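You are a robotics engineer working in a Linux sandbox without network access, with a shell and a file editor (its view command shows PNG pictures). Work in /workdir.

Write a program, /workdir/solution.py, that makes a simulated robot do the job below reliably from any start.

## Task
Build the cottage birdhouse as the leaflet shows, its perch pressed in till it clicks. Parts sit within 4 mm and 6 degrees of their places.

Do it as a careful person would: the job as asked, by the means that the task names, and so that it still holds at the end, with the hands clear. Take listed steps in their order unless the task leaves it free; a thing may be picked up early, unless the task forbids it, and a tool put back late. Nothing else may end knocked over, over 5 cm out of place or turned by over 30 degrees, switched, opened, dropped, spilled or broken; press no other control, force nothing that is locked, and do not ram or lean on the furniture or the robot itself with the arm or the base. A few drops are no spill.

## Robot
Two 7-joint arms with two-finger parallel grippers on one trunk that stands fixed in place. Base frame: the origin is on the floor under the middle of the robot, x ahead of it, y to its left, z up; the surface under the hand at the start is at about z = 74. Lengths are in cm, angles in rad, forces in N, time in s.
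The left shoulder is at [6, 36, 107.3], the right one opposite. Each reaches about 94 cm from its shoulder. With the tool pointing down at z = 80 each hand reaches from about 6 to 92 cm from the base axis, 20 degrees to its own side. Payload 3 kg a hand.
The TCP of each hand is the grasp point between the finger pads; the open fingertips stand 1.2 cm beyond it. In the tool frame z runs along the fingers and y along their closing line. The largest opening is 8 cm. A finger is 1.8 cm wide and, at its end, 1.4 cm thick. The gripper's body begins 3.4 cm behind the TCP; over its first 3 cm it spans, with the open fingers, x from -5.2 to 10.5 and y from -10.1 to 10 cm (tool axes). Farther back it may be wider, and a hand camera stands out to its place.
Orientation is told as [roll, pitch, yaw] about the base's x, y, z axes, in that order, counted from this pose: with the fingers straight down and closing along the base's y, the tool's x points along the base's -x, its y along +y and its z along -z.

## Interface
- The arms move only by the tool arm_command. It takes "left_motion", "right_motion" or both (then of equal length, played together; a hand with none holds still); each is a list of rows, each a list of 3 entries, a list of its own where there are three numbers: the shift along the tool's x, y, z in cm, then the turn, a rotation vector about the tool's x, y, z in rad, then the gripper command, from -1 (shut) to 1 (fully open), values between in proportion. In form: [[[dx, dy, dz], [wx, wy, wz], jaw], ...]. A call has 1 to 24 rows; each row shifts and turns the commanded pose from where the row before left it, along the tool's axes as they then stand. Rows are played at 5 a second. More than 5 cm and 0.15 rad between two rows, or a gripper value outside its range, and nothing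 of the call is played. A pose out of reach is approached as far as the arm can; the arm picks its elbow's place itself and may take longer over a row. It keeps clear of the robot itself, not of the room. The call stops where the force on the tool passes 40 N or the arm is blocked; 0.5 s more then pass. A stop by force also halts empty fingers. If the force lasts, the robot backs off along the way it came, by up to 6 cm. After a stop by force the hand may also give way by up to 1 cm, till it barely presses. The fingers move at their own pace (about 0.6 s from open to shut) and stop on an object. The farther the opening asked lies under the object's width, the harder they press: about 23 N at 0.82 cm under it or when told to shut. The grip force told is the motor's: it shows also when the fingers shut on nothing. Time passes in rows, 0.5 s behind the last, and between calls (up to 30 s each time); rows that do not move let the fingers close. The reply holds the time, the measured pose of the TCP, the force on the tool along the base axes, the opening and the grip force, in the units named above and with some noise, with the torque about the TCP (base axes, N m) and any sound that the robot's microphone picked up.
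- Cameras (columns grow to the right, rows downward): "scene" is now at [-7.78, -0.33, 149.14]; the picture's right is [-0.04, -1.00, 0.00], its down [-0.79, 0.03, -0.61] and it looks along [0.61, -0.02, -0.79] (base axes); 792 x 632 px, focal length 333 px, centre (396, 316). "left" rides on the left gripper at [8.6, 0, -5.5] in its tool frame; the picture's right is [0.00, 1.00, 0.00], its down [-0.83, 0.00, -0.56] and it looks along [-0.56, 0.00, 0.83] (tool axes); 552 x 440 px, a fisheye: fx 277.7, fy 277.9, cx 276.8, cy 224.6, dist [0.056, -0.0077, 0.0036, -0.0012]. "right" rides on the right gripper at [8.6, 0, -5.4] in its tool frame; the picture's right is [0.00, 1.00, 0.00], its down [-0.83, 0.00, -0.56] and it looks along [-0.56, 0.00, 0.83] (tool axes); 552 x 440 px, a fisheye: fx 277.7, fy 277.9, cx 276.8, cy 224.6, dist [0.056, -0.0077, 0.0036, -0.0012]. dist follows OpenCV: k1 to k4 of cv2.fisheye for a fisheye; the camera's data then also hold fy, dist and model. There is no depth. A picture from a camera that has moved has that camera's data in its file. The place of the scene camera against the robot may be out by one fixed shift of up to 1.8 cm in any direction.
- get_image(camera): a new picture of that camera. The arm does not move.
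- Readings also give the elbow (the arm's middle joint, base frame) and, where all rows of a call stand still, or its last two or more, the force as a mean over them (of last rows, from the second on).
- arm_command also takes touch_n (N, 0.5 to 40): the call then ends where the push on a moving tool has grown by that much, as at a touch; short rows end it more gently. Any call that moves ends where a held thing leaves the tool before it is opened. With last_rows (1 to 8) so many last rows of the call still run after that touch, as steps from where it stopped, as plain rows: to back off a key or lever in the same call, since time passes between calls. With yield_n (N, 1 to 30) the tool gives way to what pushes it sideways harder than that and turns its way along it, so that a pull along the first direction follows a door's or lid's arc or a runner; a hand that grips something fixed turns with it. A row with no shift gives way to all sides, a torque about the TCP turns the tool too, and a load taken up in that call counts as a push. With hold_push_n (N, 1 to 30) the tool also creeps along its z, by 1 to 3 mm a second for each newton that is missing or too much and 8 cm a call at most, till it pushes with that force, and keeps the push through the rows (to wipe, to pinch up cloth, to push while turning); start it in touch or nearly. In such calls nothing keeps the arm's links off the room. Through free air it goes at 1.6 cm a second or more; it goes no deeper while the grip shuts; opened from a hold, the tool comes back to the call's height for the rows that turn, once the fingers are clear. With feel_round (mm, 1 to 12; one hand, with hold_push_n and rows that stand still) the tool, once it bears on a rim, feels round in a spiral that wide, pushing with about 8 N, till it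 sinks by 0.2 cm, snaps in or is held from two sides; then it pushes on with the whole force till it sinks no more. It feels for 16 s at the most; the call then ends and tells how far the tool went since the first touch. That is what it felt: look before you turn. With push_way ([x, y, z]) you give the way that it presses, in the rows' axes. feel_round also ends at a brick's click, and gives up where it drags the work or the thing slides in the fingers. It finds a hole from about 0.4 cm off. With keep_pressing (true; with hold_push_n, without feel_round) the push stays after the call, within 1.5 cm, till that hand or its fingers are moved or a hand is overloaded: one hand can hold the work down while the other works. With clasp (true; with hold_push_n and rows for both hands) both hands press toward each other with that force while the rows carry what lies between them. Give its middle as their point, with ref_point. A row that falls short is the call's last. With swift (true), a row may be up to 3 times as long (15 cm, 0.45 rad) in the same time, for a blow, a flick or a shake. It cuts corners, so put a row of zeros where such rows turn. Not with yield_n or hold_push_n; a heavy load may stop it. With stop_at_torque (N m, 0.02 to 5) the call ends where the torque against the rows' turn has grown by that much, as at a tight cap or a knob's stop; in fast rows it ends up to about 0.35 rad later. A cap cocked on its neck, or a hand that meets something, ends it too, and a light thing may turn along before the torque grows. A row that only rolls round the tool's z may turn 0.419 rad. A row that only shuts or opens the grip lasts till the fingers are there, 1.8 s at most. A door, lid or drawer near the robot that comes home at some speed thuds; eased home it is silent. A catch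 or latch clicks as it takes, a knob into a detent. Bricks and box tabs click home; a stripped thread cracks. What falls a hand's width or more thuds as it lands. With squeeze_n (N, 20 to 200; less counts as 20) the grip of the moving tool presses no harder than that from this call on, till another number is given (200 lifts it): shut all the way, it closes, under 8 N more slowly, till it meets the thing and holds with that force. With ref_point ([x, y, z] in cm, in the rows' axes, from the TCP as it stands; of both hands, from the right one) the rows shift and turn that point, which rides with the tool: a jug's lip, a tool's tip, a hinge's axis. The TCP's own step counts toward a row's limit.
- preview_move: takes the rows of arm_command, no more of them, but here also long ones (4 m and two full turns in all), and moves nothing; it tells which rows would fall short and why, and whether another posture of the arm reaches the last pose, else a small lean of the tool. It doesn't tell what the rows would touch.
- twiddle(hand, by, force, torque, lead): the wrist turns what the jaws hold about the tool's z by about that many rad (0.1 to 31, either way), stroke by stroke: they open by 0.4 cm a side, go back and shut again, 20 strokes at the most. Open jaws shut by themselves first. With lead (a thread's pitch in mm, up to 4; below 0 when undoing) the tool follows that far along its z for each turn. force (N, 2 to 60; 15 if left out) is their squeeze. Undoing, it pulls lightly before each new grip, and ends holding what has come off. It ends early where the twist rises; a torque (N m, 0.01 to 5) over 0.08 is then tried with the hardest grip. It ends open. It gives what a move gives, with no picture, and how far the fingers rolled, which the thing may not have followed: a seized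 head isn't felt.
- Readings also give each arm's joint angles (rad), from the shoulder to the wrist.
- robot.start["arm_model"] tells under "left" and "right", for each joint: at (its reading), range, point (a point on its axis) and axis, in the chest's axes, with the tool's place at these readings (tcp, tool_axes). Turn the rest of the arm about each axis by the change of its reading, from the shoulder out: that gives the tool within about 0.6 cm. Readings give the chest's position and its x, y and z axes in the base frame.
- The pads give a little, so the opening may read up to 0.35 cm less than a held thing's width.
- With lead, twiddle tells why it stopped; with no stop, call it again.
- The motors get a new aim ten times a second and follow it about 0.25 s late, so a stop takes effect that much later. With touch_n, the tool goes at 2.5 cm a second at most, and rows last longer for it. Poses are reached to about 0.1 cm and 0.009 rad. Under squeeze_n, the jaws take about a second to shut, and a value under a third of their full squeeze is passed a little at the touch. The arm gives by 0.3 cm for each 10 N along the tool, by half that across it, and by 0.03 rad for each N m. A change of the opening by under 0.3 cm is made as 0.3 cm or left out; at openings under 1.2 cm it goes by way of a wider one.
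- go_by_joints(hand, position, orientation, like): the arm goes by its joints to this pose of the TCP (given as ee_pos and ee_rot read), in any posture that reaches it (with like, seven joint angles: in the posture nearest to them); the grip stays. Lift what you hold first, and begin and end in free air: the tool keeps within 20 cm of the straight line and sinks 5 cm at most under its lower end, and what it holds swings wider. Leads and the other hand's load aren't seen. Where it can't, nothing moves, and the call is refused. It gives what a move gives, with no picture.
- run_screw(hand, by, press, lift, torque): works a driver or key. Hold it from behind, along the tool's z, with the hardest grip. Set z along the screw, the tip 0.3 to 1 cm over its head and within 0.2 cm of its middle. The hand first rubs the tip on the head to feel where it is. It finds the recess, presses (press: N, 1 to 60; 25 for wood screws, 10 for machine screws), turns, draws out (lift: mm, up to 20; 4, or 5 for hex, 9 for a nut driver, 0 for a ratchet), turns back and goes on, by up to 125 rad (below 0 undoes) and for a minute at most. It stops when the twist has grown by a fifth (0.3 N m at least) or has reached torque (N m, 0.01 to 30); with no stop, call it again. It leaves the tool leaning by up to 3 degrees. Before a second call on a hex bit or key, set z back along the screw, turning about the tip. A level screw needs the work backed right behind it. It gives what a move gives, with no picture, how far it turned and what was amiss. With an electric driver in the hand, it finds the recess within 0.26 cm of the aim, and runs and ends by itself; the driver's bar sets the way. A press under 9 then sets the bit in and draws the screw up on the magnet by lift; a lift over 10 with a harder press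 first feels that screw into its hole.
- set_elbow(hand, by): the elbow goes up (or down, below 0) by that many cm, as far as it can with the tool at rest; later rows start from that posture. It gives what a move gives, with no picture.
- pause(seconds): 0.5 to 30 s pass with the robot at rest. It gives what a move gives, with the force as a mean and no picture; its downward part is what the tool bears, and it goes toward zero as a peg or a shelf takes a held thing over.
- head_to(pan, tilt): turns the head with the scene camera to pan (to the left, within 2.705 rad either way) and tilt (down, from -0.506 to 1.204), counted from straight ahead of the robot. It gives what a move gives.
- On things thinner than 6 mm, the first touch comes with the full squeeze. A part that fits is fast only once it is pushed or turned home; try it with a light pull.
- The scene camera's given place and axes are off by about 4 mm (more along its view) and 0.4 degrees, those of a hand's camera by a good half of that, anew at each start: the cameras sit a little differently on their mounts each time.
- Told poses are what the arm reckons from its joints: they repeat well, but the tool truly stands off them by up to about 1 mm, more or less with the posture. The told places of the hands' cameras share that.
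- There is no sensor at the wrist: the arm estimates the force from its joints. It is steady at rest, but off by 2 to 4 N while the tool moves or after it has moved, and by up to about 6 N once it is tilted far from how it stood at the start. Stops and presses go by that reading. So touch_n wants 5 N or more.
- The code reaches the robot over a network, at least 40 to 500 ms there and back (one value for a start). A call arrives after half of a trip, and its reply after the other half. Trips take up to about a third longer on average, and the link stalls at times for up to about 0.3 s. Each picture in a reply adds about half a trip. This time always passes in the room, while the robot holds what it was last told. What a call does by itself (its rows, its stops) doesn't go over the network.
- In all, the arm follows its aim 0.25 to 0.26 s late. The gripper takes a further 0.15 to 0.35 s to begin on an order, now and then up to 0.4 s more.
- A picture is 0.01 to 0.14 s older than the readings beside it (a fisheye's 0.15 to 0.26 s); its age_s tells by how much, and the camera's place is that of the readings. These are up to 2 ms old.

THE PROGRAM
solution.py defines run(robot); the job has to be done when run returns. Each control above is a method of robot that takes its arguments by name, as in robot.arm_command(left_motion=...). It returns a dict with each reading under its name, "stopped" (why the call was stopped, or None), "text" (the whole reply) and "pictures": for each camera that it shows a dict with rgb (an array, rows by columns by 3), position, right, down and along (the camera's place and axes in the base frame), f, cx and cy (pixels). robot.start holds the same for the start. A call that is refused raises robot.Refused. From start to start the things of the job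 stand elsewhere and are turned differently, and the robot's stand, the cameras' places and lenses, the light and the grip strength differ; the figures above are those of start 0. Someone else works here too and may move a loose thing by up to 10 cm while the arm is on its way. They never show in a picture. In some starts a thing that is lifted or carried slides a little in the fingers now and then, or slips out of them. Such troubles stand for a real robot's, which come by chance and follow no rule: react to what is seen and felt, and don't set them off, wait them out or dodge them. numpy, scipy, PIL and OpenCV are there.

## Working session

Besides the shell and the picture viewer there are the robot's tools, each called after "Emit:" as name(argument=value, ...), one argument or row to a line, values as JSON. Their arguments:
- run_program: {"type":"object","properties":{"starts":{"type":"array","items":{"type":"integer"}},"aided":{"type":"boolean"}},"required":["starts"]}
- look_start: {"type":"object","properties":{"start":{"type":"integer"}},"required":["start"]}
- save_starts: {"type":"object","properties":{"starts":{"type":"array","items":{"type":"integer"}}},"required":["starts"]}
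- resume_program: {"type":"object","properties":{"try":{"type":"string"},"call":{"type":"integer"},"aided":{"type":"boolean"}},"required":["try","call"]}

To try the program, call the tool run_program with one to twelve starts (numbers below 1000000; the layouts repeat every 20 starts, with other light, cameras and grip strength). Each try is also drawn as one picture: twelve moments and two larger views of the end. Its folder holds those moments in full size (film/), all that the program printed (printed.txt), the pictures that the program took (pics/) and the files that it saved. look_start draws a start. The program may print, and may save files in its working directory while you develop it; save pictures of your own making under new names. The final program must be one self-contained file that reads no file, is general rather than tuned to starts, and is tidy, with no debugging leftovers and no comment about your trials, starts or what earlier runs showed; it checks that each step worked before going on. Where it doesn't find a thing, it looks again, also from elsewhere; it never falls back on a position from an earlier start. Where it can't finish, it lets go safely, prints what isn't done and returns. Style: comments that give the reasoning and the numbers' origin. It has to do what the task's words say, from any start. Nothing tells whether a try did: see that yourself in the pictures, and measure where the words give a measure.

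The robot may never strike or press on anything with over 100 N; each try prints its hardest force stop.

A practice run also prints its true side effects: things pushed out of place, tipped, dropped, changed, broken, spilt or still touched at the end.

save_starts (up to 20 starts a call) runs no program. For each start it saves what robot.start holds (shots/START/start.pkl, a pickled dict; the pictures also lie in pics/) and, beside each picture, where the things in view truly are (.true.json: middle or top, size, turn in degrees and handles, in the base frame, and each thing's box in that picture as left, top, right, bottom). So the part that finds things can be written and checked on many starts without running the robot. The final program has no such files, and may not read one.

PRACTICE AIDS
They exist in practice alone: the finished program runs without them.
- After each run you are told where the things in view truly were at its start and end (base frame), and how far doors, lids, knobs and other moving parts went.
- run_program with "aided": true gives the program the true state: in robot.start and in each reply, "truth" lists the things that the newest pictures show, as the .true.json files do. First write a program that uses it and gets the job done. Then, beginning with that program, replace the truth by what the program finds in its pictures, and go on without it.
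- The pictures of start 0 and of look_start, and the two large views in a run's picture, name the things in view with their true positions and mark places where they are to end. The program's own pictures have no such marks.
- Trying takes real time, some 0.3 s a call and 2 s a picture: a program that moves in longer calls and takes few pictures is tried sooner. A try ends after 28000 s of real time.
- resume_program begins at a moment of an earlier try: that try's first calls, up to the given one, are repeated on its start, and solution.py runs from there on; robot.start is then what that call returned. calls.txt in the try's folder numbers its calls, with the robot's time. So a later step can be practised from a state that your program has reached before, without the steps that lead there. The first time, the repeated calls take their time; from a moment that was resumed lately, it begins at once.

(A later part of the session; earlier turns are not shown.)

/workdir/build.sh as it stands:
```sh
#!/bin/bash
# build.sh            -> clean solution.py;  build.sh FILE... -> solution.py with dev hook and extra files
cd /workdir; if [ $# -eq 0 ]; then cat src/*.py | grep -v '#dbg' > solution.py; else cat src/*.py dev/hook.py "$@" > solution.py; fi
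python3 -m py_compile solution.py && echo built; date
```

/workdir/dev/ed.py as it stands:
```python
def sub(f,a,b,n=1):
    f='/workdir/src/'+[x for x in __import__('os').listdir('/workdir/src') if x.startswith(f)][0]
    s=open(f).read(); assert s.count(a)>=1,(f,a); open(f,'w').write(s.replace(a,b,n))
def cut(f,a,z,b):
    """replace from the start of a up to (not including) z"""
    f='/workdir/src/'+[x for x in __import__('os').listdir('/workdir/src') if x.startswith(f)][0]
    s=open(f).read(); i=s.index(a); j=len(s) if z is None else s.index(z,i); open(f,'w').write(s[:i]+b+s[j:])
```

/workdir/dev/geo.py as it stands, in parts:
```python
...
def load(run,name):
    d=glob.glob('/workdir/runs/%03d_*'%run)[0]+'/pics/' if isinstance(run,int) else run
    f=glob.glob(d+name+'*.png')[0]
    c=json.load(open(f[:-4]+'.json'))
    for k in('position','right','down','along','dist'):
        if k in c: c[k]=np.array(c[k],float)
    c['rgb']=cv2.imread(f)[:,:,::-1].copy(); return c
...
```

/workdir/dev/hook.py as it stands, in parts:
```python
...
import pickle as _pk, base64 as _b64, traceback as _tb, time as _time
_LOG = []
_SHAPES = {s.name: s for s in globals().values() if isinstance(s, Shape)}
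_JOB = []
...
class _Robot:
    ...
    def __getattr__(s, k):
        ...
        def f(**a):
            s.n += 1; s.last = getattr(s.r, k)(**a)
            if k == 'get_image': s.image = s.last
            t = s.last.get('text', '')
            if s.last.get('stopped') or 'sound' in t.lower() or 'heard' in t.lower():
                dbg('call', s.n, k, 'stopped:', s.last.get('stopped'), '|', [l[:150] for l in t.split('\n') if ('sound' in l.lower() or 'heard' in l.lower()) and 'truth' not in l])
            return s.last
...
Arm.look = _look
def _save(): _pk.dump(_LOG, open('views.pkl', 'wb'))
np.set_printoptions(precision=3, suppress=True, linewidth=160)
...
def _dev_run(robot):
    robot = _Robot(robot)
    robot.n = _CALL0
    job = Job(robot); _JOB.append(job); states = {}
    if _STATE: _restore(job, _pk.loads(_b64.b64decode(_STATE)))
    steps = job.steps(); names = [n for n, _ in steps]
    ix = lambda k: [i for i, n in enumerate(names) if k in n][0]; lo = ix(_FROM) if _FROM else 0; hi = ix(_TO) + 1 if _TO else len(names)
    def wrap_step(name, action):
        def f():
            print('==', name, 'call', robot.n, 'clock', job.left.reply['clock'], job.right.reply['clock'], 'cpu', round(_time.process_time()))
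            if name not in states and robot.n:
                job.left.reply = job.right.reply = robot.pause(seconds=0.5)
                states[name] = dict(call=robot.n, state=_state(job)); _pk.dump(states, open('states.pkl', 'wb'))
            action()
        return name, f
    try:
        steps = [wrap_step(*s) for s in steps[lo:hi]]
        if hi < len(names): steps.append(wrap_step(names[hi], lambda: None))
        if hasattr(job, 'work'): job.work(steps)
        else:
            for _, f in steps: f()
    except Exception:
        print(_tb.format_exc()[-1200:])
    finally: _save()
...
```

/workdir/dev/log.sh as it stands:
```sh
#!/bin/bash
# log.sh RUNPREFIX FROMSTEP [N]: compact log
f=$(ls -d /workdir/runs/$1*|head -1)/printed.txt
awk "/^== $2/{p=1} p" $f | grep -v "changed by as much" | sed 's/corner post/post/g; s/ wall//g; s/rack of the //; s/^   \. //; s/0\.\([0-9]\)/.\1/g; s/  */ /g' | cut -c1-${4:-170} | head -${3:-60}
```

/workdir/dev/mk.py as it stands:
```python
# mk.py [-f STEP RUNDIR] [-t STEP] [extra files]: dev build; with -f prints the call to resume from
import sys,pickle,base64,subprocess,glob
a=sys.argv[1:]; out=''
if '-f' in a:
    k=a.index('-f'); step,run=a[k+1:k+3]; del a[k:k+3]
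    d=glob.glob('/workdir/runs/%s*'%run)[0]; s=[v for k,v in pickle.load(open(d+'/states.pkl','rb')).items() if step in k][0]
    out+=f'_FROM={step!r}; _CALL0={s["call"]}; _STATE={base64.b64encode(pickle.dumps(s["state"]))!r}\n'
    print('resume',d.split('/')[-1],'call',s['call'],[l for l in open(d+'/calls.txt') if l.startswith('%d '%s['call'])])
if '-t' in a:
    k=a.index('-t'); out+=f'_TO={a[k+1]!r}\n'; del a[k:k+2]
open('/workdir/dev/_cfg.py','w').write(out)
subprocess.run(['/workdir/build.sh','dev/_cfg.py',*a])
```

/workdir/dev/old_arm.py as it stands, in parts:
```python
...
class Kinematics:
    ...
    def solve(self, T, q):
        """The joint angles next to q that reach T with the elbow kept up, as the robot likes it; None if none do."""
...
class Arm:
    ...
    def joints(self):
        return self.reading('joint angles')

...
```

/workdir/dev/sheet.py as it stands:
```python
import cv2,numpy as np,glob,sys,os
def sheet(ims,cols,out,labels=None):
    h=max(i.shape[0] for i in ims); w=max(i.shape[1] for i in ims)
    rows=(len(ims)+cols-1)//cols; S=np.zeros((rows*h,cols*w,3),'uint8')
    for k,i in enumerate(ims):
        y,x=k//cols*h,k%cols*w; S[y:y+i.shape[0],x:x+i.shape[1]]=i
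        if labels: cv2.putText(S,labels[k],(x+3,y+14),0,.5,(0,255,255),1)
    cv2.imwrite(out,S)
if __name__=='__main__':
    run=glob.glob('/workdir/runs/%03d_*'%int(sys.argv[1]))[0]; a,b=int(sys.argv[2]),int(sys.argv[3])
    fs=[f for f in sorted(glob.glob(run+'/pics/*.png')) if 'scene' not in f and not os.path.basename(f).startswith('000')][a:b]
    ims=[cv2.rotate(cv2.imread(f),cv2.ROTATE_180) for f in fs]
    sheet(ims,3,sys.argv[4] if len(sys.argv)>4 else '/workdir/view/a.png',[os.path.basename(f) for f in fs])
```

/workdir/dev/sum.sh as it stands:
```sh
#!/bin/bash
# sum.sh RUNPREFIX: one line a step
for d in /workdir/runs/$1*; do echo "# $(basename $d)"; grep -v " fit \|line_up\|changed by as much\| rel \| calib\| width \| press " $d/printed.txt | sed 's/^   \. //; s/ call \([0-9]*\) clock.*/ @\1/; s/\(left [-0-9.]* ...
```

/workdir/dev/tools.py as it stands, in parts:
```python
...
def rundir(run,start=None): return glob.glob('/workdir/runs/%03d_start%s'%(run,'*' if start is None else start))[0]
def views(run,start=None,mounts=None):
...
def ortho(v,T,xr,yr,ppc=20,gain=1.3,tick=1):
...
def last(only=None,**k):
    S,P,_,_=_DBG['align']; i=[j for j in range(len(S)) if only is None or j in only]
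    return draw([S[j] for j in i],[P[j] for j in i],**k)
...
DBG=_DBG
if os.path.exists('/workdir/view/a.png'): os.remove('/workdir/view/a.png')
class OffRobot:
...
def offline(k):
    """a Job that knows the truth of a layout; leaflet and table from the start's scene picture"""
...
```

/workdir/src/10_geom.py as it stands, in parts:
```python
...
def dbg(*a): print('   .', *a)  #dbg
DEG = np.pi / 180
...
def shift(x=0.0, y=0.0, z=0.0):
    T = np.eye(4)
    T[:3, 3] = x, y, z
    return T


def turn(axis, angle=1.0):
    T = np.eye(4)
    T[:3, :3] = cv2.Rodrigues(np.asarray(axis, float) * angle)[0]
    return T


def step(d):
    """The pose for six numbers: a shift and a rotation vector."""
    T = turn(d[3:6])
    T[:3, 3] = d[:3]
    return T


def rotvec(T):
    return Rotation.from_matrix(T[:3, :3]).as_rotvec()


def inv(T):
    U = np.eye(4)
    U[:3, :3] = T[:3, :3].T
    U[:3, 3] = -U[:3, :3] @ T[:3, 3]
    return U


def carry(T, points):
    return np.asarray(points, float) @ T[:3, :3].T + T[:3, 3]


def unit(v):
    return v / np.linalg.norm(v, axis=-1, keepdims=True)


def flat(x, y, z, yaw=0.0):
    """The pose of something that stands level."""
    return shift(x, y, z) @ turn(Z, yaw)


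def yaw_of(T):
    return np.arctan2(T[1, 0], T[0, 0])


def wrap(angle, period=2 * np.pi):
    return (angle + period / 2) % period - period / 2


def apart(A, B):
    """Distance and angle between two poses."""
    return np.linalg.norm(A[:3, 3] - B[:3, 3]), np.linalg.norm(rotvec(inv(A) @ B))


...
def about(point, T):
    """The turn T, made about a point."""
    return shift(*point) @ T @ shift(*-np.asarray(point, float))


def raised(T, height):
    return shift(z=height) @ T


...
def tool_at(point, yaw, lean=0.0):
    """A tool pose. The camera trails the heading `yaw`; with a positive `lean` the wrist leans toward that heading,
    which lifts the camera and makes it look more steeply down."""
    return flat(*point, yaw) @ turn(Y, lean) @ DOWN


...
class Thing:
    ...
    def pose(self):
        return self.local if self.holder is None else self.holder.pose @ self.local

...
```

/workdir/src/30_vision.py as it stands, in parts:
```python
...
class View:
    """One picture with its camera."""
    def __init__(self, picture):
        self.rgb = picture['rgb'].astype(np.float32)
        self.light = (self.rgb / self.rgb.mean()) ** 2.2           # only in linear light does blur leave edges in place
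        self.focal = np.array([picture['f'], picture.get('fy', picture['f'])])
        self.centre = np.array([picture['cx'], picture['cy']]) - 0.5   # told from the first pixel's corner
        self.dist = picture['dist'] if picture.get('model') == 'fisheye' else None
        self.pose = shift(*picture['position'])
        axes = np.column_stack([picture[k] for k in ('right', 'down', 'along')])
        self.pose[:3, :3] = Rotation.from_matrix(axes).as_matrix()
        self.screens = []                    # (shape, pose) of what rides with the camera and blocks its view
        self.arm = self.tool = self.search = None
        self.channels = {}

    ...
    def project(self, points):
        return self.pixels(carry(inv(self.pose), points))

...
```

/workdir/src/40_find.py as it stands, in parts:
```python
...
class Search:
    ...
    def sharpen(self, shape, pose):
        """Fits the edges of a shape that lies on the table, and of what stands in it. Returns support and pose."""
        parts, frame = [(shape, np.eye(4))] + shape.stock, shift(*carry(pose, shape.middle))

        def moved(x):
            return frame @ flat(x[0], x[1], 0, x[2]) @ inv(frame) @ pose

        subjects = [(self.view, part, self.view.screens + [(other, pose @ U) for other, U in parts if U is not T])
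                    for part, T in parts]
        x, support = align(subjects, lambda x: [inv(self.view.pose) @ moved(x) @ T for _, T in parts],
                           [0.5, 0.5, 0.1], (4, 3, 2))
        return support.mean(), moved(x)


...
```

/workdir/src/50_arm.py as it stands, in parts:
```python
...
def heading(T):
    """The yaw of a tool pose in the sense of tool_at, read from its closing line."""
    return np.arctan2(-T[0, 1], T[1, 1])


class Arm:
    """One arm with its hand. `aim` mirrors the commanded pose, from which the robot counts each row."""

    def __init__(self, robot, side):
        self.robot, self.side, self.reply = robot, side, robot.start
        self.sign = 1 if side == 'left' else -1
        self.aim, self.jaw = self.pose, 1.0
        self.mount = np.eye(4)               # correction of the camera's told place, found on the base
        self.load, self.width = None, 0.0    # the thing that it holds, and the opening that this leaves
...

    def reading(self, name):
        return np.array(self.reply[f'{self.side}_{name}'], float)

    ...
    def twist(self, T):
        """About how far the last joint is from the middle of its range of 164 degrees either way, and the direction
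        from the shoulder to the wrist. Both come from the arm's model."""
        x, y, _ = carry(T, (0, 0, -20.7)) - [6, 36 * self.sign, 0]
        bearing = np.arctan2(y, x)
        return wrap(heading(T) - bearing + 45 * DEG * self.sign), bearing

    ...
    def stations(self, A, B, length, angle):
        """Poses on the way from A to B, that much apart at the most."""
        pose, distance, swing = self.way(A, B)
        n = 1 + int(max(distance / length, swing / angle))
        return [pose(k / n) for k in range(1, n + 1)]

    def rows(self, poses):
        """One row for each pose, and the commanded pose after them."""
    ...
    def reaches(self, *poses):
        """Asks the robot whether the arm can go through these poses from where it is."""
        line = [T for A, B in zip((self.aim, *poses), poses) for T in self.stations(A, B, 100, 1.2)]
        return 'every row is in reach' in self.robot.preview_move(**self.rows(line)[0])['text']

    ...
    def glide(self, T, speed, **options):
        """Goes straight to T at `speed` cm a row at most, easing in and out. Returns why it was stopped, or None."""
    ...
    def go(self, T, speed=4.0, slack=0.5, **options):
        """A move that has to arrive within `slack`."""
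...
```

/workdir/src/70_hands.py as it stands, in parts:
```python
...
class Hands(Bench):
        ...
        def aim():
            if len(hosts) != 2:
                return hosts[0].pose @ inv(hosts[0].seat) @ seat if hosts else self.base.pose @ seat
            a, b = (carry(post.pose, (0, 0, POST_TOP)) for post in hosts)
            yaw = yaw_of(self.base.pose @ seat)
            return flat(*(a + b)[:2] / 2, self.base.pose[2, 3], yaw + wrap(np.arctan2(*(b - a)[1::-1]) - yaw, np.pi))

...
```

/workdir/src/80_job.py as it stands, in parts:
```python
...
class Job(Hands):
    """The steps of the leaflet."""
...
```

```bash
cd /workdir; cat dev/old_arm.py | head -90; python3 - <<'EOF'
import pickle
s=pickle.load(open('/workdir/shots/0/start.pkl','rb'))
import pprint; pprint.pprint(s['arm_model']['right'],width=200,compact=True)
EOF
```

```text
# ----------------------------------------------------------------------------------------------------------- arms

WRIST = 20.7                                 # from the TCP back to the wrist's middle, as the arm's model has it


def heading(T):
    """The yaw of a tool pose in the sense of tool_at, read from its closing line."""
    return np.arctan2(-T[0, 1], T[1, 1])


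def blend(A, B, s, winding=0):
    """The pose at the share s of the way from A to B. The heading and the rest of the turn change evenly, each for
    itself, so that a level thing stays level; `winding` adds whole turns to go round the other way."""
    a, b = heading(A), heading(B)
    first, last = turn(Z, -a) @ A, turn(Z, -b) @ B
    T = turn(Z, a + s * (wrap(b - a) + 2 * np.pi * winding)) @ first @ turn(rotvec(inv(first) @ last), s)
    T[:3, 3] = A[:3, 3] + s * (B[:3, 3] - A[:3, 3])
    return T


class Kinematics:
    """An arm's model, to know beforehand whether a pose is within its reach and its joints' ranges."""

    def __init__(self, model, chest):
        self.at, self.range = np.array(model['at']), np.array(model['range'])
        self.points = carry(chest, model['point'])
        self.axes = np.array(model['axis']) @ chest[:3, :3].T
        self.axes /= np.linalg.norm(self.axes, axis=1, keepdims=True)
        self.tool = shift(*model['tcp'])
        self.tool[:3, :3] = Rotation.from_matrix(np.array(model['tool_axes']).T).as_matrix()
        self.tool = chest @ self.tool
        self.shoulder = self.points[0]

    def forward(self, q):
        """The tool's pose, and a point on each joint's axis and that axis."""
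        T, points, axes = np.eye(4), [], []
        for point, axis, angle in zip(self.points, self.axes, q - self.at):
            points.append(T[:3, :3] @ point + T[:3, 3])
            axes.append(T[:3, :3] @ axis)
            U = turn(axis, angle)
            U[:3, 3] = point - U[:3, :3] @ point
            T = T @ U
        return T @ self.tool, np.array(points), np.array(axes)

    def solve(self, T, q):
        """The joint angles next to q that reach T with the elbow kept up, as the robot likes it; None if none do."""
        weights = np.array([1, 1, 1, 30, 30, 30.0])                # a radian counts as much as 30 cm
        for _ in range(25):
            U, points, axes = self.forward(q)
            error = weights * np.r_[T[:3, 3] - U[:3, 3], cv2.Rodrigues(T[:3, :3] @ U[:3, :3].T)[0].ravel()]
            if np.linalg.norm(error) < 0.05:
                return q
            J = weights[:, None] * np.vstack([np.cross(axes, U[:3, 3] - points).T, axes.T])
            inverse = J.T @ np.linalg.inv(J @ J.T + np.eye(6))
            dq = inverse @ error - (np.eye(7) - inverse @ J)[:, 2] * q[2] * min(0.5, 0.05 * np.linalg.norm(error))
            q = np.clip(q + dq * min(1.0, 0.4 / np.abs(dq).max()), *self.range.T)
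        return None

    def posture(self, T):
        """Joint angles for T, sought from the arm's first posture swung round toward it; None if there are none."""
        swing = np.arctan2(*(carry(T, (0, 0, -WRIST)) - self.shoulder)[1::-1]) - np.arctan2(
            *(self.tool[:3, 3] - self.shoulder)[1::-1])
        q, middle = self.at.copy(), self.range[6].mean()
        q[0] += swing * self.axes[0, 2]
        q[6] = middle + wrap(q[6] + (heading(T) - heading(self.tool) - swing) * self.axes[6, 2] - middle)
        return self.solve(T, np.clip(q, *self.range.T))

    def slack(self, q):
        """How far the joints are from their stops. An elbow under 0.65 rad is as good as stretched out."""
        return -1.0 if q is None else min((q - self.range[:, 0]).min(), (self.range[:, 1] - q).min(), q[3] - 0.65)

    def follow(self, A, B, q, winding):
        """The joint angles after the way from A to B, and the least slack on it."""
        n = 1 + int(max(apart(A, B)[0] / 10, (apart(A, B)[1] + 6.3 * abs(winding)) / 0.35))
        least = np.inf
        for k in range(1, n + 1):
            q = self.solve(blend(A, B, k / n, winding), q)
            least = min(least, self.slack(q))
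            if q is None:
                break
        return q, least

    def way(self, A, B, q):
        """The better way round from A to B: (winding, joint angles at its end, least slack)."""
        best = (0, *self.follow(A, B, q, 0))
        if best[2] < 0.1:
            winding = -1 if wrap(heading(B) - heading(A)) > 0 else 1
            best = max(best, (winding, *self.follow(A, B, q, winding)), key=lambda w: w[2])
        return best
{'at': [0.27506, -0.00262, 0.06999, 2.02755, 0.00017, 1.11684, 0.34523],
 'axis': [[0.0, 0.0, 1.0], [-0.2715, 0.9624, 0.0], [-0.0025, -0.0007, 1.0], [-0.3381, 0.9411, -0.0002], [0.8457, 0.3038, -0.4387], [-0.3381, 0.9411, -0.0001], [-0.0002, -0.0001, -1.0]],
 'point': [[6.0, -36.0, 0.0], [6.0, -36.0, 0.0], [5.92, -36.02, 31.6], [13.68, -33.23, 31.62], [49.57, -20.34, 22.19], [49.57, -20.34, 22.19], [57.85, -17.37, 11.49]],
 'range': [[-2.86234, 2.86234], [-1.72788, 1.72788], [-2.86234, 2.86234], [0.10472, 3.03687], [-2.86234, 2.86234], [-0.57596, 3.12414], [-3.64774, 2.07694]],
 'slides': [False, False, False, False, False, False, False],
 'tcp': [57.85, -17.37, 1.49],
 'tool_axes': [[-1.0, 0.0003, 0.0002], [0.0003, 1.0, -0.0001], [-0.0002, -0.0001, -1.0]]}
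```

```bash
cd /workdir; python3 - <<'EOF'
s=open('dev/hook.py').read()
s=s.replace("""            if k == 'get_image': s.image = s.last
""","""            if k == 'get_image': s.image = s.last
            else: _CALLS.append((s.n, k, a, {q: x for q, x in s.last.items() if q not in ('pictures', 'truth') and (q != 'text' or k != 'arm_command' or len(x) < 3000)}))
""")
s=s.replace("_LOG = []\n","_LOG = []; _CALLS = []\nimport builtins as _bi\n_TXT = open('log.txt', 'w')\ndef dbg(*a): _bi.print('   .', *a, file=_TXT, flush=True)\ndef print(*a):\n    _bi.print(*a, file=_TXT, flush=True)\n    if not str(a[0]).startswith('=='): _bi.print(*[str(x)[:110] for x in a])\n")
s=s.replace("def _save(): _pk.dump(_LOG, open('views.pkl', 'wb'))","def _save(): _pk.dump(_LOG, open('views.pkl', 'wb')); _pk.dump(_CALLS, open('calls.pkl', 'wb'))")
s=s.replace("print(_tb.format_exc()[-1200:])","_bi.print(_tb.format_exc()[-900:])")
open('dev/hook.py','w').write(s)
for f in ('dev/sum.sh','dev/log.sh'):
    t=open(f).read()
    t=t.replace('$d/printed.txt','$(ls $d/log.txt $d/printed.txt 2>/dev/null|head -1)').replace('f=$(ls -d /workdir/runs/$1*|head -1)/printed.txt','d=$(ls -d /workdir/runs/$1*|head -1); f=$(ls $d/log.txt $d/printed.txt 2>/dev/null|head -1)')
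    open(f,'w').write(t)
EOF
cat > dev/e6.py <<'EOF'
def run(robot):
    robot=_Robot(robot); job=Job(robot); rng=np.random.default_rng(int(abs(robot.start['left_ee_pos'][0])*100))
    try:
        for a in job.arms: a.go(raised(a.aim,112-a.aim[2,3])); a.go(a.lookout)
        a=job.right
        r=robot.preview_move(**a.rows([shift(60,0,0)@a.aim])[0]); _bi.print(r['text'][:600], list(r))
        for a in job.arms:
            for k in range(22):
                T=tool_at((rng.uniform(32,70),a.sign*rng.uniform(-8,45),rng.uniform(102,106)),rng.uniform(-np.pi,np.pi),rng.choice([0,0,20,45,-20,-45])*DEG)
                if abs(a.twist(T)[0])>150*DEG: continue
                ok=a.reaches(T); dbg(k,ok,robot.last['text'][:300])
                if not ok: continue
                for S in a.stations(a.aim,T,12,.4):
                    if a.glide(S,4.8): break
                dbg('short',apart(a.pose,T)); a.aim=a.pose
                if k%4==3:
                    a.reply=robot.set_elbow(hand=a.side,by=30); dbg(a.reply['text'][:200])
            try:
                a.reply=robot.go_by_joints(hand=a.side,position=a.lookout[:3,3].tolist(),orientation=[0,22*DEG,0],like=robot.start[a.side+'_joint angles']); a.aim=a.pose; _bi.print(a.reply['text'][:200])
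            except robot.Refused as e: _bi.print(e)
    finally: _save()
EOF
python3 dev/mk.py dev/e6.py
```

```text
built
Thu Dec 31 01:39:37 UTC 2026
```

Emit:
run_program(
  starts=[101],
)

```text
start 101: the program ran to its end; ended at 492 s after 302 calls; force stops 0; side effects: none; picture: runs/024_start101/film.png
truly, at the start (base frame, cm): birdhouse base middle [52.7, -8.3, 75.1], turned 43.0 degrees; nest plug middle [33.9, -56.3, 75.5], turned 89.0 degrees; seed cake middle [40.3, -62.3, 75.5], turned -120.0 degrees; corner post middle [38.4, 30.0, 80.8], turned -99.0 degrees; corner post middle [44.2, 29.1, 80.8], turned -99.0 degrees; corner post middle [49.9, 28.1, 80.8], turned -99.0 degrees; corner post middle [55.6, 27.1, 80.8], turned -99.0 degrees; window wall middle [37.1, 14.8, 80.3], turned -88.0 degrees; window wall middle [43.1, 15.0, 80.3], turned -88.0 degrees; entrance wall middle [48.6, 15.2, 82.9], turned -88.0 degrees; gable wall middle [54.8, 15.4, 82.9], turned -88.0 degrees; picket fence middle [39.3, -39.0, 77.4], turned -107.0 degrees; picket fence middle [44.3, -40.6, 77.4], turned -107.0 degrees; birdhouse roof middle [61.2, -35.9, 79.0], turned -34.0 degrees; carved finch middle [30.8, -8.8, 74.9], turned 115.0 degrees; perch middle [33.5, -19.7, 74.6], turned -87.0 degrees
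truly, at the end (base frame, cm): birdhouse base middle [52.7, -8.3, 75.1], turned 43.0 degrees; nest plug middle [33.9, -56.3, 75.5], turned 89.0 degrees; seed cake middle [40.3, -62.3, 75.5], turned -120.0 degrees; corner post middle [38.4, 30.0, 80.8], turned -99.0 degrees; corner post middle [44.2, 29.1, 80.8], turned -99.0 degrees; corner post middle [49.9, 28.1, 80.8], turned -99.0 degrees; corner post middle [55.6, 27.1, 80.8], turned -99.0 degrees; window wall middle [37.1, 14.8, 80.3], turned -88.0 degrees; window wall middle [43.1, 15.0, 80.3], turned -88.0 degrees; entrance wall middle [48.6, 15.2, 82.9], turned -88.0 degrees; gable wall middle [54.8, 15.4, 82.9], turned -88.0 degrees; picket fence middle [39.3, -39.0, 77.4], turned -107.0 degrees; picket fence middle [44.3, -40.6, 77.4], turned -107.0 degrees; birdhouse roof middle [61.2, -35.9, 79.0], turned -34.0 degrees; carved finch middle [30.8, -8.8, 74.9], turned 115.0 degrees; perch middle [33.5, -19.7, 74.6], turned -87.0 degrees
right hand would fall short: row 1 (row 1: the arm is stretched; short by 35.4 cm and 0.0 rad; no clear posture reaches the last pose from here) ['stopped', 'text', 'right hand would fall short', 'pictures']
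clock: 267.2
left_ee_pos: [49.05, 40.01, 109.99]
left_ee_rot: [0.003, 0.382, -0.004]
left_force: [-1.0, -0.1, 1.3]
left_wrist_torque: [0.17, -0.1, -0.01]
left_grip_width: 8.0
left_grip_force: 0.0
left
clock: 492.2
left_ee_pos: [48.99, 40.02, 109.99]
left_ee_rot: [0.003, 0.382, -0.004]
left_force: [-1.5, 1.0, 1.4]
left_wrist_torque: [0.05, -0.26, 0.04]
left_grip_width: 8.0
left_grip_force: 0.0
left_
```

```bash
cd /workdir; grep -v "^[a-z]*_\|^clock\|^chest\|^head\|call " runs/024_start101/log.txt | grep -v "True right hand\|True left hand\|every row" | sed 's/np.float64//g; s/\(\.[0-9][0-9][0-9]\)[0-9]*/\1/g' | cut -c1-190 | grep -v "short (( *0.[01]" | head -30
cat > /tmp/k.py <<'EOF'
exec(open('/workdir/dev/tools.py').read())
C=pickle.load(open(rundir(24)+'/calls.pkl','rb'))
def swivel(S,E,W):
    n=unit(W-S); up=unit(Z-n*(n@Z)); e=E-S; return np.arctan2(e@np.cross(n,up),e@up)
m=pickle.load(open('/workdir/shots/1/start.pkl','rb'))['arm_model']
def fk(side,q):
    M=m[side]; T=np.eye(4); P=[]
    for p,a,d in zip(M['point'],M['axis'],np.array(q)-M['at']):
        P.append(carry(T,p)+[0,0,107.3]); T=T@about(p,turn(unit(np.array(a)),d))
    return np.array(P)
k=0
for n,name,a,r in C:
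    if name in('preview_move',): continue
    side=a.get('hand') or list(a)[0].split('_')[0]
    if side!='right': continue
    q=np.array(r[side+'_joint angles']); P=fk(side,q); k+=1
    if k%4==0 or name!='arm_command': print(n,name[:5],np.round(r[side+'_ee_pos']).astype(int),q.round(2),'sw %.0f'%(swivel(P[0],P[3],P[4])/DEG),'ez %.0f'%P[3][2])
EOF
python3 /tmp/k.py
```

```text
   . 2 False left hand would fall short: row 2 (row 2: the arm is stretched; short by 6.2 cm and 0.332 rad; no clear posture reaches the last pose from here; it does with the tool turned by 
   . clock: 45.9
   . short ((0.223), (0.003))
   . clock: 84.2
left
   . clock: 130.4
lef
   . clock: 185.5
left
   . 0 False right hand would fall short: row 1 (row 1: the arm is stretched; short by 3.5 cm and 0.052 rad; no clear posture reaches the last pose from here; it does with the tool turned by
   . short ((0.228), (0.006))
   . clock: 350.8
left
   . clock: 470.6
167 arm_c [ 54 -32 108] [ 0.1   0.06  0.07  1.93 -0.2   1.6  -0.39] sw 0 ez 138
171 arm_c [ 63 -16 105] [ 0.3   0.32  0.25  1.76 -0.74  1.39 -1.  ] sw 5 ez 135
176 arm_c [ 52 -19 103] [ 0.17 -0.26  0.17  2.61 -1.34  0.36 -1.38] sw -3 ez 140
181 arm_c [ 50 -17 104] [ 0.22 -0.07  0.44  2.31 -0.78  1.24 -0.95] sw -2 ez 139
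185 arm_c [ 57  -8 105] [ 0.32  0.74  0.28  1.06 -0.07  2.14  0.16] sw 11 ez 125
190 arm_c [ 36   1 103] [ 0.45 -0.18  0.42  2.37  0.09  0.93  1.03] sw -4 ez 140
195 arm_c [ 46  -7 103] [ 0.4   0.02  0.26  2.12 -0.11  1.27 -0.34] sw 0 ez 139
199 arm_c [ 55 -16 103] [ 0.32 -0.04  0.2   2.28 -0.73  0.91 -1.3 ] sw -0 ez 139
204 arm_c [ 61 -20 103] [ 0.19 -0.03  0.07  2.38 -1.14  0.33 -1.66] sw -0 ez 139
208 arm_c [ 56 -10 104] [ 0.38  0.19  0.24  1.9  -0.44  1.31 -0.89] sw 3 ez 137
212 arm_c [ 50  -1 105] [0.45 0.16 0.23 1.9  0.   1.22 0.25] sw 2 ez 137
215 set_e [ 48   4 105] [ 0.54  0.12  0.24  1.97 -0.03  1.06  1.  ] sw 2 ez 138
217 arm_c [ 56   1 104] [0.44 0.3  0.18 1.75 0.11 1.2  0.96] sw 3 ez 135
222 arm_c [ 48  -3 103] [ 0.37  0.21  0.3   1.86 -0.02  1.42  0.12] sw 4 ez 137
227 arm_c [ 37 -14 104] [ 0.45 -0.38  0.29  2.53 -0.21  1.17 -0.93] sw -7 ez 140
232 arm_c [ 53 -41 104] [ 0.14 -0.17 -0.13  2.35 -0.44  1.02 -1.27] sw 1 ez 140
237 arm_c [ 64 -32 105] [ 0.2   0.26 -0.06  1.76 -0.21  1.35 -0.74] sw -1 ez 136
241 arm_c [ 49 -15 105] [ 0.39 -0.2   0.1   2.37 -0.17  0.93 -1.77] sw -1 ez 140
245 arm_c [ 34   2 105] [ 0.77 -0.22  0.17  2.38  0.04  0.98 -2.85] sw -2 ez 140
250 arm_c [ 33   1 104] [ 0.64 -0.25  0.24  2.42  0.21  0.97 -1.59] sw -4 ez 140
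254 arm_c [ 33   0 104] [ 0.44 -0.41  0.48  2.61  0.3   0.69 -0.22] sw -12 ez 139
258 arm_c [ 33  -1 103] [-0.05 -0.58  1.04  2.52  0.2   0.9   1.31] sw -31 ez 136
263 arm_c [ 43   1 103] [ 0.04 -0.04  0.74  2.23  0.03  0.91  0.07] sw -2 ez 139
267 arm_c [ 54   4 102] [ 0.12  0.44  0.75  1.7  -0.55  1.31 -0.86] sw 18 ez 133
272 arm_c [ 62 -25 103] [-0.45 -0.02  0.65  2.31 -0.16  0.51 -2.76] sw -1 ez 139
277 arm_c [ 56 -38 104] [-0.83 -0.32  0.86  2.52 -0.25  0.51 -2.09] sw -14 ez 139
281 arm_c [ 46 -41 104] [-1.25 -0.51  1.26  2.33 -0.08  1.34 -1.01] sw -30 ez 136
286 arm_c [ 45 -37 105] [-1.68 -0.5   1.59  2.08  0.17  1.8  -0.51] sw -30 ez 135
289 set_e [ 56 -25 105] [-2.3  -0.41  2.58  1.66 -0.2   1.79 -0.58] sw -13 ez 133
291 arm_c [ 53 -25 105] [-2.06 -0.13  2.39  1.99 -0.25  1.5  -0.6 ] sw -6 ez 138
295 arm_c [ 40 -26 104] [-2.11  0.92  2.26  2.75 -0.42  1.   -1.02] sw 45 ez 131
300 arm_c [ 51 -12 105] [-1.28  0.71  1.75  2.3  -0.26  0.92 -1.28] sw 42 ez 132
302 go_by [ 49 -40 110] [-0.19 -0.13  0.1   2.09 -0.02  1.56 -0.08] sw -1 ez 140
```

```bash
cd /workdir; cat > /tmp/k2.py <<'EOF'
exec(open('/workdir/dev/tools.py').read())
C=pickle.load(open(rundir(24)+'/calls.pkl','rb'))
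m=pickle.load(open('/workdir/shots/1/start.pkl','rb'))['arm_model']
def fk(side,q):
    M=m[side]; T=shift(z=107.29); P=[];A=[]
    for p,a,d in zip(M['point'],M['axis'],np.array(q)-M['at']):
        a=unit(np.array(a));P.append(carry(T,p)); A.append(T[:3,:3]@a); T=T@about(p,turn(a,d))
    U=shift(*M['tcp']); U[:3,:3]=np.array(M['tool_axes']).T
    return T@U,np.array(P),np.array(A)
def jac(side,q):
    T,P,A=fk(side,q); return T,np.vstack([np.cross(A,T[:3,3]-P).T/100,A.T])
prev={}
rows=[]
for n,name,a,r in C:
    if name=='preview_move': continue
    side=a.get('hand') or list(a)[0].split('_')[0]
    q=np.array(r[side+'_joint angles'])
    if name=='arm_command' and side in prev:
        q0=prev[side]; T,_=jac(side,q0); s=q0.copy()
        for row in a[side+'_motion']:
            T=T@step(np.r_[row[0],row[1]])
            for _ in range(2):
                U,J=jac(side,s); s=s+np.linalg.pinv(J)@np.r_[(T-U)[:3,3]/100,rotvec(T@inv(U))]
        N=np.linalg.svd(jac(side,q)[1])[2][-1]; N*=np.sign(N[2])
        rows.append((side,n,len(a[side+'_motion']),(q-s)@N,q,N))
    prev[side]=q
for side,n,k,d,q,N in rows[::5]: print(side[0],n,k,'%.3f'%d,q.round(2),N.round(2))
d=np.array([r[3] for r in rows]); print(np.percentile(abs(d),[50,90,100]))
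EOF
python3 /tmp/k2.py
```

```text
l 2 8 0.002 [ 0.   -0.13 -0.08  2.1  -0.04  1.55 -0.06] [-0.72  0.01  0.69  0.    0.07 -0.   -0.07]
l 10 6 0.001 [ 0.12 -0.14 -0.05  2.27 -0.14  1.07 -1.  ] [-0.71  0.    0.69  0.    0.1  -0.01 -0.08]
l 16 6 0.003 [ 0.45  0.32  0.1   1.72 -0.04  1.1  -0.02] [-0.63  0.02  0.71 -0.   -0.25  0.01  0.16]
l 23 6 0.001 [ 0.39  0.16  0.29  1.94 -0.05  1.04 -1.05] [-0.68  0.03  0.71 -0.   -0.13  0.01  0.09]
l 28 6 -0.008 [ 0.48 -0.29  0.24  2.43  0.09  1.   -3.08] [-0.69 -0.05  0.66 -0.    0.23  0.02 -0.18]
l 35 6 -0.012 [ 0.22 -0.44  0.21  2.58  0.11  0.99 -2.26] [-0.65 -0.06  0.63 -0.01  0.32  0.03 -0.26]
l 40 6 -0.011 [-0.24 -0.32  0.31  2.49  0.11  0.96 -0.73] [-0.68 -0.07  0.65 -0.01  0.26  0.02 -0.2 ]
l 46 6 0.070 [-0.47 -0.2   0.39  2.38  0.09  0.94  0.27] [-0.7  -0.05  0.68 -0.    0.18  0.01 -0.13]
l 51 6 -0.011 [ 0.06 -0.4   0.4   2.52  0.18  1.   -1.17] [-0.66 -0.1   0.63 -0.01  0.31  0.05 -0.25]
l 58 6 -0.008 [ 0.14 -0.65  0.36  2.81  0.7   0.65 -0.95] [-0.55 -0.11  0.54 -0.05  0.48  0.22 -0.34]
l 64 6 -0.008 [ 0.31 -0.74  0.08  2.98  0.88  0.42 -1.16] [-0.48  0.    0.51 -0.07  0.55  0.25 -0.37]
l 69 6 -0.002 [ 0.38 -0.34 -0.34  2.5   0.21  1.23 -2.35] [-0.69  0.09  0.66 -0.01  0.22  0.05 -0.2 ]
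l 75 6 -0.004 [ 0.3  -0.47  0.22  2.64 -0.01  1.   -1.15] [-0.64 -0.06  0.63  0.    0.34 -0.   -0.28]
l 81 6 -0.000 [ 0.02  0.13  0.14  2.06  0.34  0.74 -1.03] [-0.69  0.01  0.71  0.01 -0.14 -0.03  0.09]
l 88 6 0.000 [ 0.08 -0.07  0.11  2.22  0.15  1.18  0.57] [-0.71 -0.    0.7  -0.    0.05  0.01 -0.04]
l 93 6 0.000 [-0.05 -0.73  0.04  2.94  1.02  0.96  1.23] [-0.62  0.    0.58 -0.05  0.32  0.34 -0.22]
l 99 6 0.000 [ 0.12 -0.55  0.09  2.63  0.24  1.36  0.47] [-0.67 -0.03  0.62 -0.02  0.27  0.08 -0.28]
l 105 6 0.005 [ 0.58 -0.61  0.03  2.72  0.09  0.92 -0.58] [-0.6  -0.01  0.59 -0.01  0.43  0.03 -0.34]
l 111 6 0.008 [ 0.62 -0.11 -0.03  2.34  0.04  0.72 -0.18] [-0.7   0.    0.7  -0.    0.12  0.   -0.08]
l 118 6 0.008 [ 0.41 -0.17 -0.11  2.4  -0.2   0.75  0.76] [-0.7   0.01  0.69  0.01  0.17 -0.02 -0.12]
l 124 6 -0.027 [ 0.68 -0.71 -0.18  2.9  -0.63  0.69  1.11] [-0.53  0.04  0.55  0.05  0.5  -0.21 -0.35]
l 129 6 0.012 [ 0.63 -0.47 -0.68  2.54  0.11  1.18  1.08] [-0.62  0.23  0.58 -0.01  0.35  0.04 -0.31]
l 135 6 0.017 [ 0.82 -0.31 -0.87  2.34  0.06  1.44  0.59] [-0.67  0.24  0.61 -0.    0.24  0.02 -0.24]
l 140 6 -0.012 [ 0.97 -0.71 -0.74  2.63 -0.54  1.22 -0.28] [-0.57  0.32  0.48  0.05  0.4  -0.24 -0.35]
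l 145 6 -0.004 [ 1.38 -1.08 -1.09  2.58 -0.56  1.37 -1.56] [-0.36  0.57  0.2   0.06  0.46 -0.32 -0.44]
l 150 6 0.015 [ 2.17 -1.03 -1.36  2.18 -0.6   2.1  -2.54] [ 0.2  -0.71  0.08 -0.08 -0.24  0.37  0.51]
l 157 6 0.002 [ 1.62 -1.12 -1.24  2.37 -1.1   1.44 -1.9 ] [ 0.26 -0.64  0.03 -0.05 -0.41  0.54  0.23]
l 162 6 0.002 [ 2.31 -0.73 -1.87  1.8  -1.38  1.69 -0.88] [-0.24 -0.52  0.52 -0.02 -0.44  0.46  0.07]
r 170 6 -0.002 [ 0.27  0.28  0.22  1.77 -0.59  1.5  -0.85] [-0.65  0.04  0.73 -0.02 -0.17  0.09  0.11]
r 176 6 -0.005 [ 0.17 -0.26  0.17  2.61 -1.34  0.36 -1.38] [-0.7  -0.04  0.67  0.02  0.15 -0.16 -0.07]
r 182 6 -0.008 [ 0.25  0.18  0.44  1.98 -0.66  1.57 -0.7 ] [-0.68  0.06  0.72 -0.01 -0.1   0.07  0.08]
r 188 6 -0.001 [0.3  0.33 0.26 1.69 0.21 1.57 0.57] [-0.63  0.05  0.73  0.01 -0.2  -0.04  0.15]
r 194 6 0.001 [ 0.41 -0.03  0.28  2.18  0.    1.2  -0.04] [-0.71 -0.01  0.7   0.    0.02 -0.   -0.02]
r 199 6 0.001 [ 0.32 -0.04  0.2   2.28 -0.73  0.91 -1.3 ] [-0.71 -0.01  0.7   0.    0.03 -0.02 -0.02]
r 205 6 0.001 [ 0.26 -0.01  0.15  2.29 -0.9   0.66 -1.52] [-0.71 -0.    0.71  0.    0.01 -0.01 -0.01]
r 210 6 0.002 [ 0.4   0.23  0.23  1.81 -0.17  1.38 -0.36] [-0.66  0.04  0.72 -0.01 -0.15  0.02  0.11]
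r 217 6 0.002 [0.44 0.3  0.18 1.75 0.11 1.2  0.96] [-0.64  0.03  0.72  0.   -0.22 -0.02  0.15]
r 223 6 -0.001 [ 0.4   0.08  0.35  2.02 -0.1   1.38 -0.15] [-0.7   0.02  0.71 -0.   -0.05  0.01  0.05]
r 229 6 -0.002 [ 0.24 -0.46 -0.03  2.64 -0.43  1.   -1.33] [-0.66  0.    0.63  0.03  0.31 -0.12 -0.24]
r 235 6 0.003 [ 0.15  0.44 -0.12  1.48 -0.13  1.52 -0.53] [-0.59 -0.03  0.74 -0.01 -0.28  0.03  0.18]
r 241 6 0.000 [ 0.39 -0.2   0.1   2.37 -0.17  0.93 -1.77] [-0.7  -0.02  0.68  0.01  0.17 -0.02 -0.13]
r 247 6 0.002 [ 0.73 -0.21  0.19  2.36  0.06  1.01 -2.52] [-0.7  -0.03  0.68 -0.    0.17  0.01 -0.13]
r 252 6 -0.004 [ 0.57 -0.32  0.32  2.52  0.3   0.83 -0.95] [-0.67 -0.06  0.65 -0.02  0.29  0.06 -0.21]
r 257 6 -0.002 [ 0.09 -0.55  0.91  2.58  0.21  0.78  0.96] [-0.47 -0.3   0.46 -0.02  0.55  0.08 -0.41]
r 263 6 -0.006 [ 0.04 -0.04  0.74  2.23  0.03  0.91  0.07] [-0.71 -0.03  0.7  -0.    0.05  0.   -0.04]
r 268 6 -0.009 [ 0.14  0.49  0.74  1.66 -0.7   1.28 -1.1 ] [-0.52  0.23  0.69 -0.04 -0.37  0.19  0.19]
r 275 6 -0.013 [-0.53 -0.1   0.54  2.41  0.    0.42 -3.01] [-0.69 -0.04  0.69  0.    0.17  0.   -0.12]
r 280 6 0.003 [-1.12 -0.51  1.18  2.4  -0.14  1.12 -1.23] [-0.41 -0.49  0.34  0.02  0.53 -0.07 -0.44]
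r 286 6 -0.009 [-1.68 -0.5   1.59  2.08  0.17  1.8  -0.51] [-0.02  0.71  0.23  0.02 -0.39 -0.11  0.53]
r 293 6 0.018 [-2.07  0.45  2.4   2.47 -0.43  1.13 -0.69] [-0.63 -0.24  0.56  0.03  0.35 -0.14 -0.28]
r 299 6 -0.007 [-1.72  0.97  1.96  2.62 -0.29  0.96 -1.31] [-0.26 -0.49  0.23  0.04  0.62 -0.15 -0.49]
[0.004 0.022 0.474]
```

```bash
cd /workdir; cat > /tmp/e.py <<'EOF'
exec(open('/workdir/dev/ed.py').read())
cut('50','class Arm:','    def reading(','''class Chain:
    """An arm's joints. For each small step the robot changes them as little as it can, so its posture can be foreseen."""

    # Balls that cover wrist and forearm: how far out along the sixth axis, how far back along the fifth, and radius.
    BALLS = np.array([(0, 0, 5.8), (8, 0, 5.5), (7.5, 9, 4.5), (5, 17, 5), (0, 22, 6.5), (0, 30, 6.5), (0, 38, 7)])

    def __init__(self, model, chest):
        self.at, self.range = np.array(model['at']), np.array(model['range'])
        points, axes = carry(chest, model['point']), unit(np.array(model['axis'])) @ chest[:3, :3].T
        self.shoulder = points[0]
        self.lines = np.stack([np.column_stack([points, np.ones(7)]), np.column_stack([axes, np.zeros(7)])], axis=-1)
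        self.twists = np.zeros((7, 4, 4))
        self.twists[:, :3, :3], self.twists[:, :3, 3] = np.cross(np.eye(3), axes[:, None]), np.cross(points, axes)
        self.tool = chest @ frame(model['tcp'], model['tool_axes'])

    def forward(self, q):
        """The tool's pose, a point on each joint's axis, and that axis."""
        angle = (q - self.at)[:, None, None]
        turns = np.eye(4) + np.sin(angle) * self.twists + (1 - np.cos(angle)) * self.twists @ self.twists
        frames = np.array(list(itertools.accumulate(turns, np.matmul)))
        lines = frames @ self.lines
        return frames[-1] @ self.tool, lines[:, :3, 0], lines[:, :3, 1]

    def balls(self, q):
        _, points, axes = self.forward(q)
        return points[4] + self.BALLS[:, :2] @ [axes[5], -axes[4]]

    def slack(self, q):
        """How far the joints are from their stops. With the elbow under 0.65 rad the arm is within 3 mm of stretched."""
        return min((q - self.range[:, 0]).min(), (self.range[:, 1] - q).min(), q[3] - 0.65)

    def follow(self, q, poses):
        """The joint angles at each of the poses, which lie close together, or None if the arm can't go through them."""
        track = []
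        for T in poses:
            for _ in range(2):               # two of Newton's steps; the second is large only at a singular posture
                U, points, axes = self.forward(q)
                J = np.hstack([np.cross(axes, U[:3, 3] - points) / 100, axes])
                R = T[:3, :3] @ U[:3, :3].T
                error = np.concatenate([(T - U)[:3, 3] / 100, (R - R.T)[[2, 0, 1], [1, 2, 0]] / 2])
                change = J @ np.linalg.solve(J.T @ J + 1e-6 * np.eye(6), error)
                q = q + change
            if np.abs(change).max() > 0.1 or self.slack(q) < 0.0:
                return None
            track.append(q)
        return track


def blend(A, B, share, winding=0):
    """The pose at that share of the way from A to B. The heading changes for itself, so that a level thing stays
    level; it goes the short way round, or with `winding` the long one."""
    a, b = heading(A), heading(B)
    swing = wrap(b - a)
    first = turn(Z, -a) @ A
    T = turn(Z, a + share * (swing - winding * np.copysign(2 * np.pi, swing))) @ first
    T = T @ turn(rotvec(inv(first) @ turn(Z, -b) @ B), share)
    T[:3, 3] = A[:3, 3] + share * (B[:3, 3] - A[:3, 3])
    return T


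def extent(A, B):
    """The length of the way from A to B, and how far it turns at the most."""
    a, b = heading(A), heading(B)
    return apart(A, B)[0], abs(wrap(b - a)) + apart(turn(Z, -a) @ A, turn(Z, -b) @ B)[1]


def stations(path, length=5.0, angle=0.25):
    """Poses along a path, after its first one, that much apart at the most."""
    counts = [1 + int(max(np.divide(extent(A, B), (length, angle)))) for A, B in zip(path, path[1:])]
    return [blend(A, B, k / n) for A, B, n in zip(path, path[1:], counts) for k in range(1, n + 1)]


class Arm:
    """One arm with its hand. `aim` mirrors the commanded pose, from which the robot counts each row."""

    def __init__(self, robot, side):
        self.robot, self.side, self.reply = robot, side, robot.start
        self.sign = 1 if side == 'left' else -1
        self.aim, self.jaw = self.pose, 1.0
        self.mount = np.eye(4)               # correction of the camera's told place, found on the base
        self.load, self.width = None, 0.0    # the thing that it holds, and the opening that this leaves
        self.calibrated, self.settled = False, True
        self.chain = Chain(robot.start['arm_model'][side], frame(robot.start['chest position'], robot.start['chest axes']))
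        # It waits off to its side, where its camera overlooks half the table and the scene camera sees past it.
        self.lookout = tool_at((49, 40 * self.sign, 110), 0, 22 * DEG)
        plain = np.array([0, 0, 0, 2.0, 0, 1.5, 0])                # the elbow straight up
        self.home = self.chain.follow(plain, stations([self.chain.forward(plain)[0], self.lookout]))[-1]

''')
sub('10','''def yaw_of(T):''','''def frame(origin, axes):
    """The pose with this origin and these three axes, which may have been rounded."""
    T = shift(*origin)
    T[:3, :3] = Rotation.from_matrix(np.transpose(axes)).as_matrix()
    return T


def yaw_of(T):''')
sub('30','''        self.pose = shift(*picture['position'])
        axes = np.column_stack([picture[k] for k in ('right', 'down', 'along')])
        self.pose[:3, :3] = Rotation.from_matrix(axes).as_matrix()
''','''        self.pose = frame(picture['position'], [picture[k] for k in ('right', 'down', 'along')])
''')
sub('40',"parts, frame = [(shape, np.eye(4))] + shape.stock, shift(*carry(pose, shape.middle))","parts, middle = [(shape, np.eye(4))] + shape.stock, carry(pose, shape.middle)")
sub('40',"return frame @ flat(x[0], x[1], 0, x[2]) @ inv(frame) @ pose","return about(middle, flat(x[0], x[1], 0, x[2])) @ pose")
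EOF
cp -r src /tmp/src_bak1; python3 /tmp/e.py; cat > /tmp/v.py <<'EOF'
exec(open('/workdir/dev/tools.py').read())
ims=[]
for k in (0,13):
    r=OffRobot(k); v=View(r.start['pictures']['scene']); im=r.start['pictures']['scene']['rgb'][:,:,::-1].copy()
    for side in ('left','right'):
        a=Arm(r,side); q=a.reading('joint angles'); print(side,a.chain.range[6],a.home.round(2),apart(a.chain.forward(q)[0],a.pose))
        for c,rad in zip(a.chain.balls(q),Chain.BALLS[:,2]):
            uv=v.project(c); d=carry(inv(v.pose),c)[2]; cv2.circle(im,tuple(int(x) for x in uv),int(rad*v.focal[0]/d),(0,0,255),1)
    j=offline(k); print(j.table)
    for y in range(-140,141,20):
        uv=v.project(np.array([[x,y,0] for x in (30,120)])); cv2.line(im,*[tuple(int(x) for x in p) for p in uv],(0,255,0),1); cv2.putText(im,str(y),tuple(int(x) for x in uv[0]),0,.35,(0,255,255))
    ims.append(im[:450])
cv2.imwrite('view/a.png',np.hstack(ims))
EOF
python3 /tmp/v.py
```

```text
left [-3.648  2.077] [-0.04 -0.13 -0.04  2.1  -0.03  1.56 -0.07] (np.float64(0.052185703769793104), np.float64(0.0013473682802487082))
right [-3.648  2.077] [-0.04 -0.13 -0.04  2.1  -0.03  1.56 -0.07] (np.float64(0.08167480937768733), np.float64(0.001457583353734085))
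[[ 27. -62.]
 [ 99.  64.]]
left [-3.648  2.077] [-0.04 -0.13 -0.04  2.1  -0.03  1.56 -0.07] (np.float64(0.06823142912231095), np.float64(0.0009349941454356778))
right [-3.648  2.077] [-0.04 -0.13 -0.04  2.1  -0.03  1.56 -0.07] (np.float64(0.07897275177029567), np.float64(0.002387544689419468))
[[ 36. -67.]
 [108.  59.]]
```

View /workdir/view/a.png

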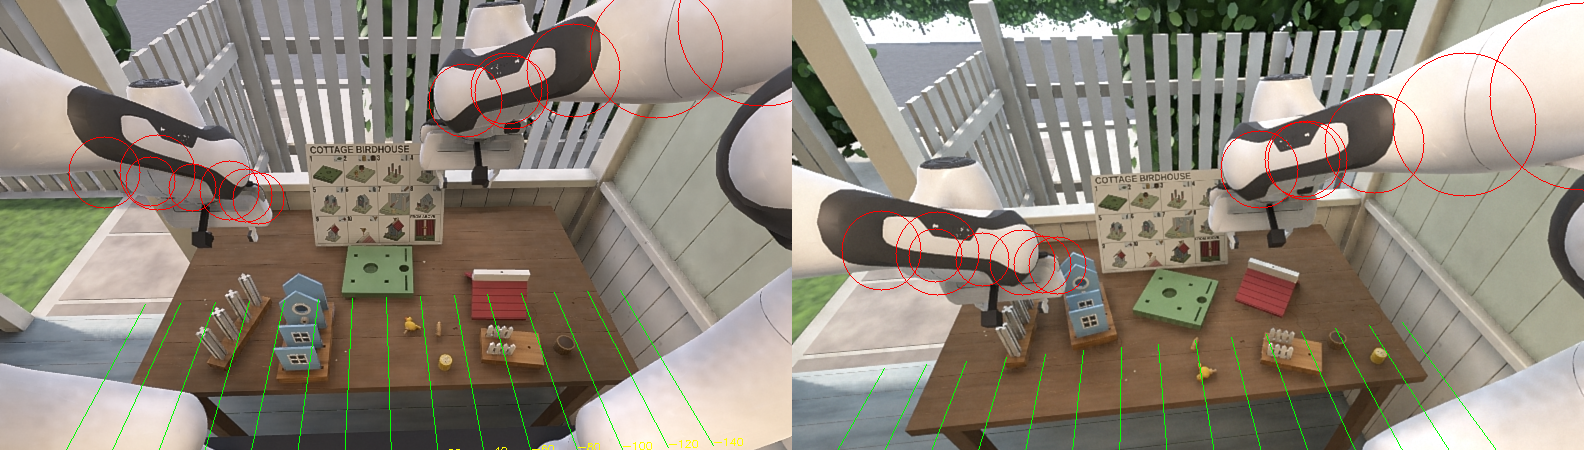

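```bash
cd /workdir; python3 - <<'EOF'
import pickle
s=pickle.load(open('/workdir/shots/0/start.pkl','rb'))
print(s['arm_model']['left']['axis'], s['arm_model']['left']['point'])
EOF
python3 - <<'EOF'
exec(open('/workdir/dev/tools.py').read())
# where the floor meets the house wall, from the right camera at its lookout
ims=[]
for k in (101,102,104,107):
    v=views(23,k)[1]
    ims.append(ortho(v,shift(z=0),(-20,160),(-160,-20),2.2,1.3,20))
    print(k,v.log['state']['extra'].get('table'), views(23,k)[3].log['state']['extra']['table'].tolist())
cv2.imwrite('view/a.png',np.hstack(ims))
EOF
```

```text
[[0.0, 0.0, -1.0], [-0.0104, 0.9999, 0.0], [0.2483, 0.0026, -0.9687], [0.0561, 0.9983, 0.017], [-0.7793, 0.0331, 0.6257], [0.0425, 0.9991, 0.0001], [-0.0002, -0.0001, 1.0]] [[6.0, 36.0, 0.0], [6.0, 36.0, 0.0], [-1.85, 35.92, 30.61], [6.13, 35.44, 32.65], [41.21, 33.77, 15.06], [41.21, 33.77, 15.06], [50.0, 33.39, 4.36]]
101 None [[27.0, -72.0], [99.0, 54.0]]
102 None [[22.0, -67.0], [94.0, 59.0]]
104 None [[32.0, -57.0], [104.0, 69.0]]
107 None [[42.0, -62.0], [114.0, 64.0]]
```

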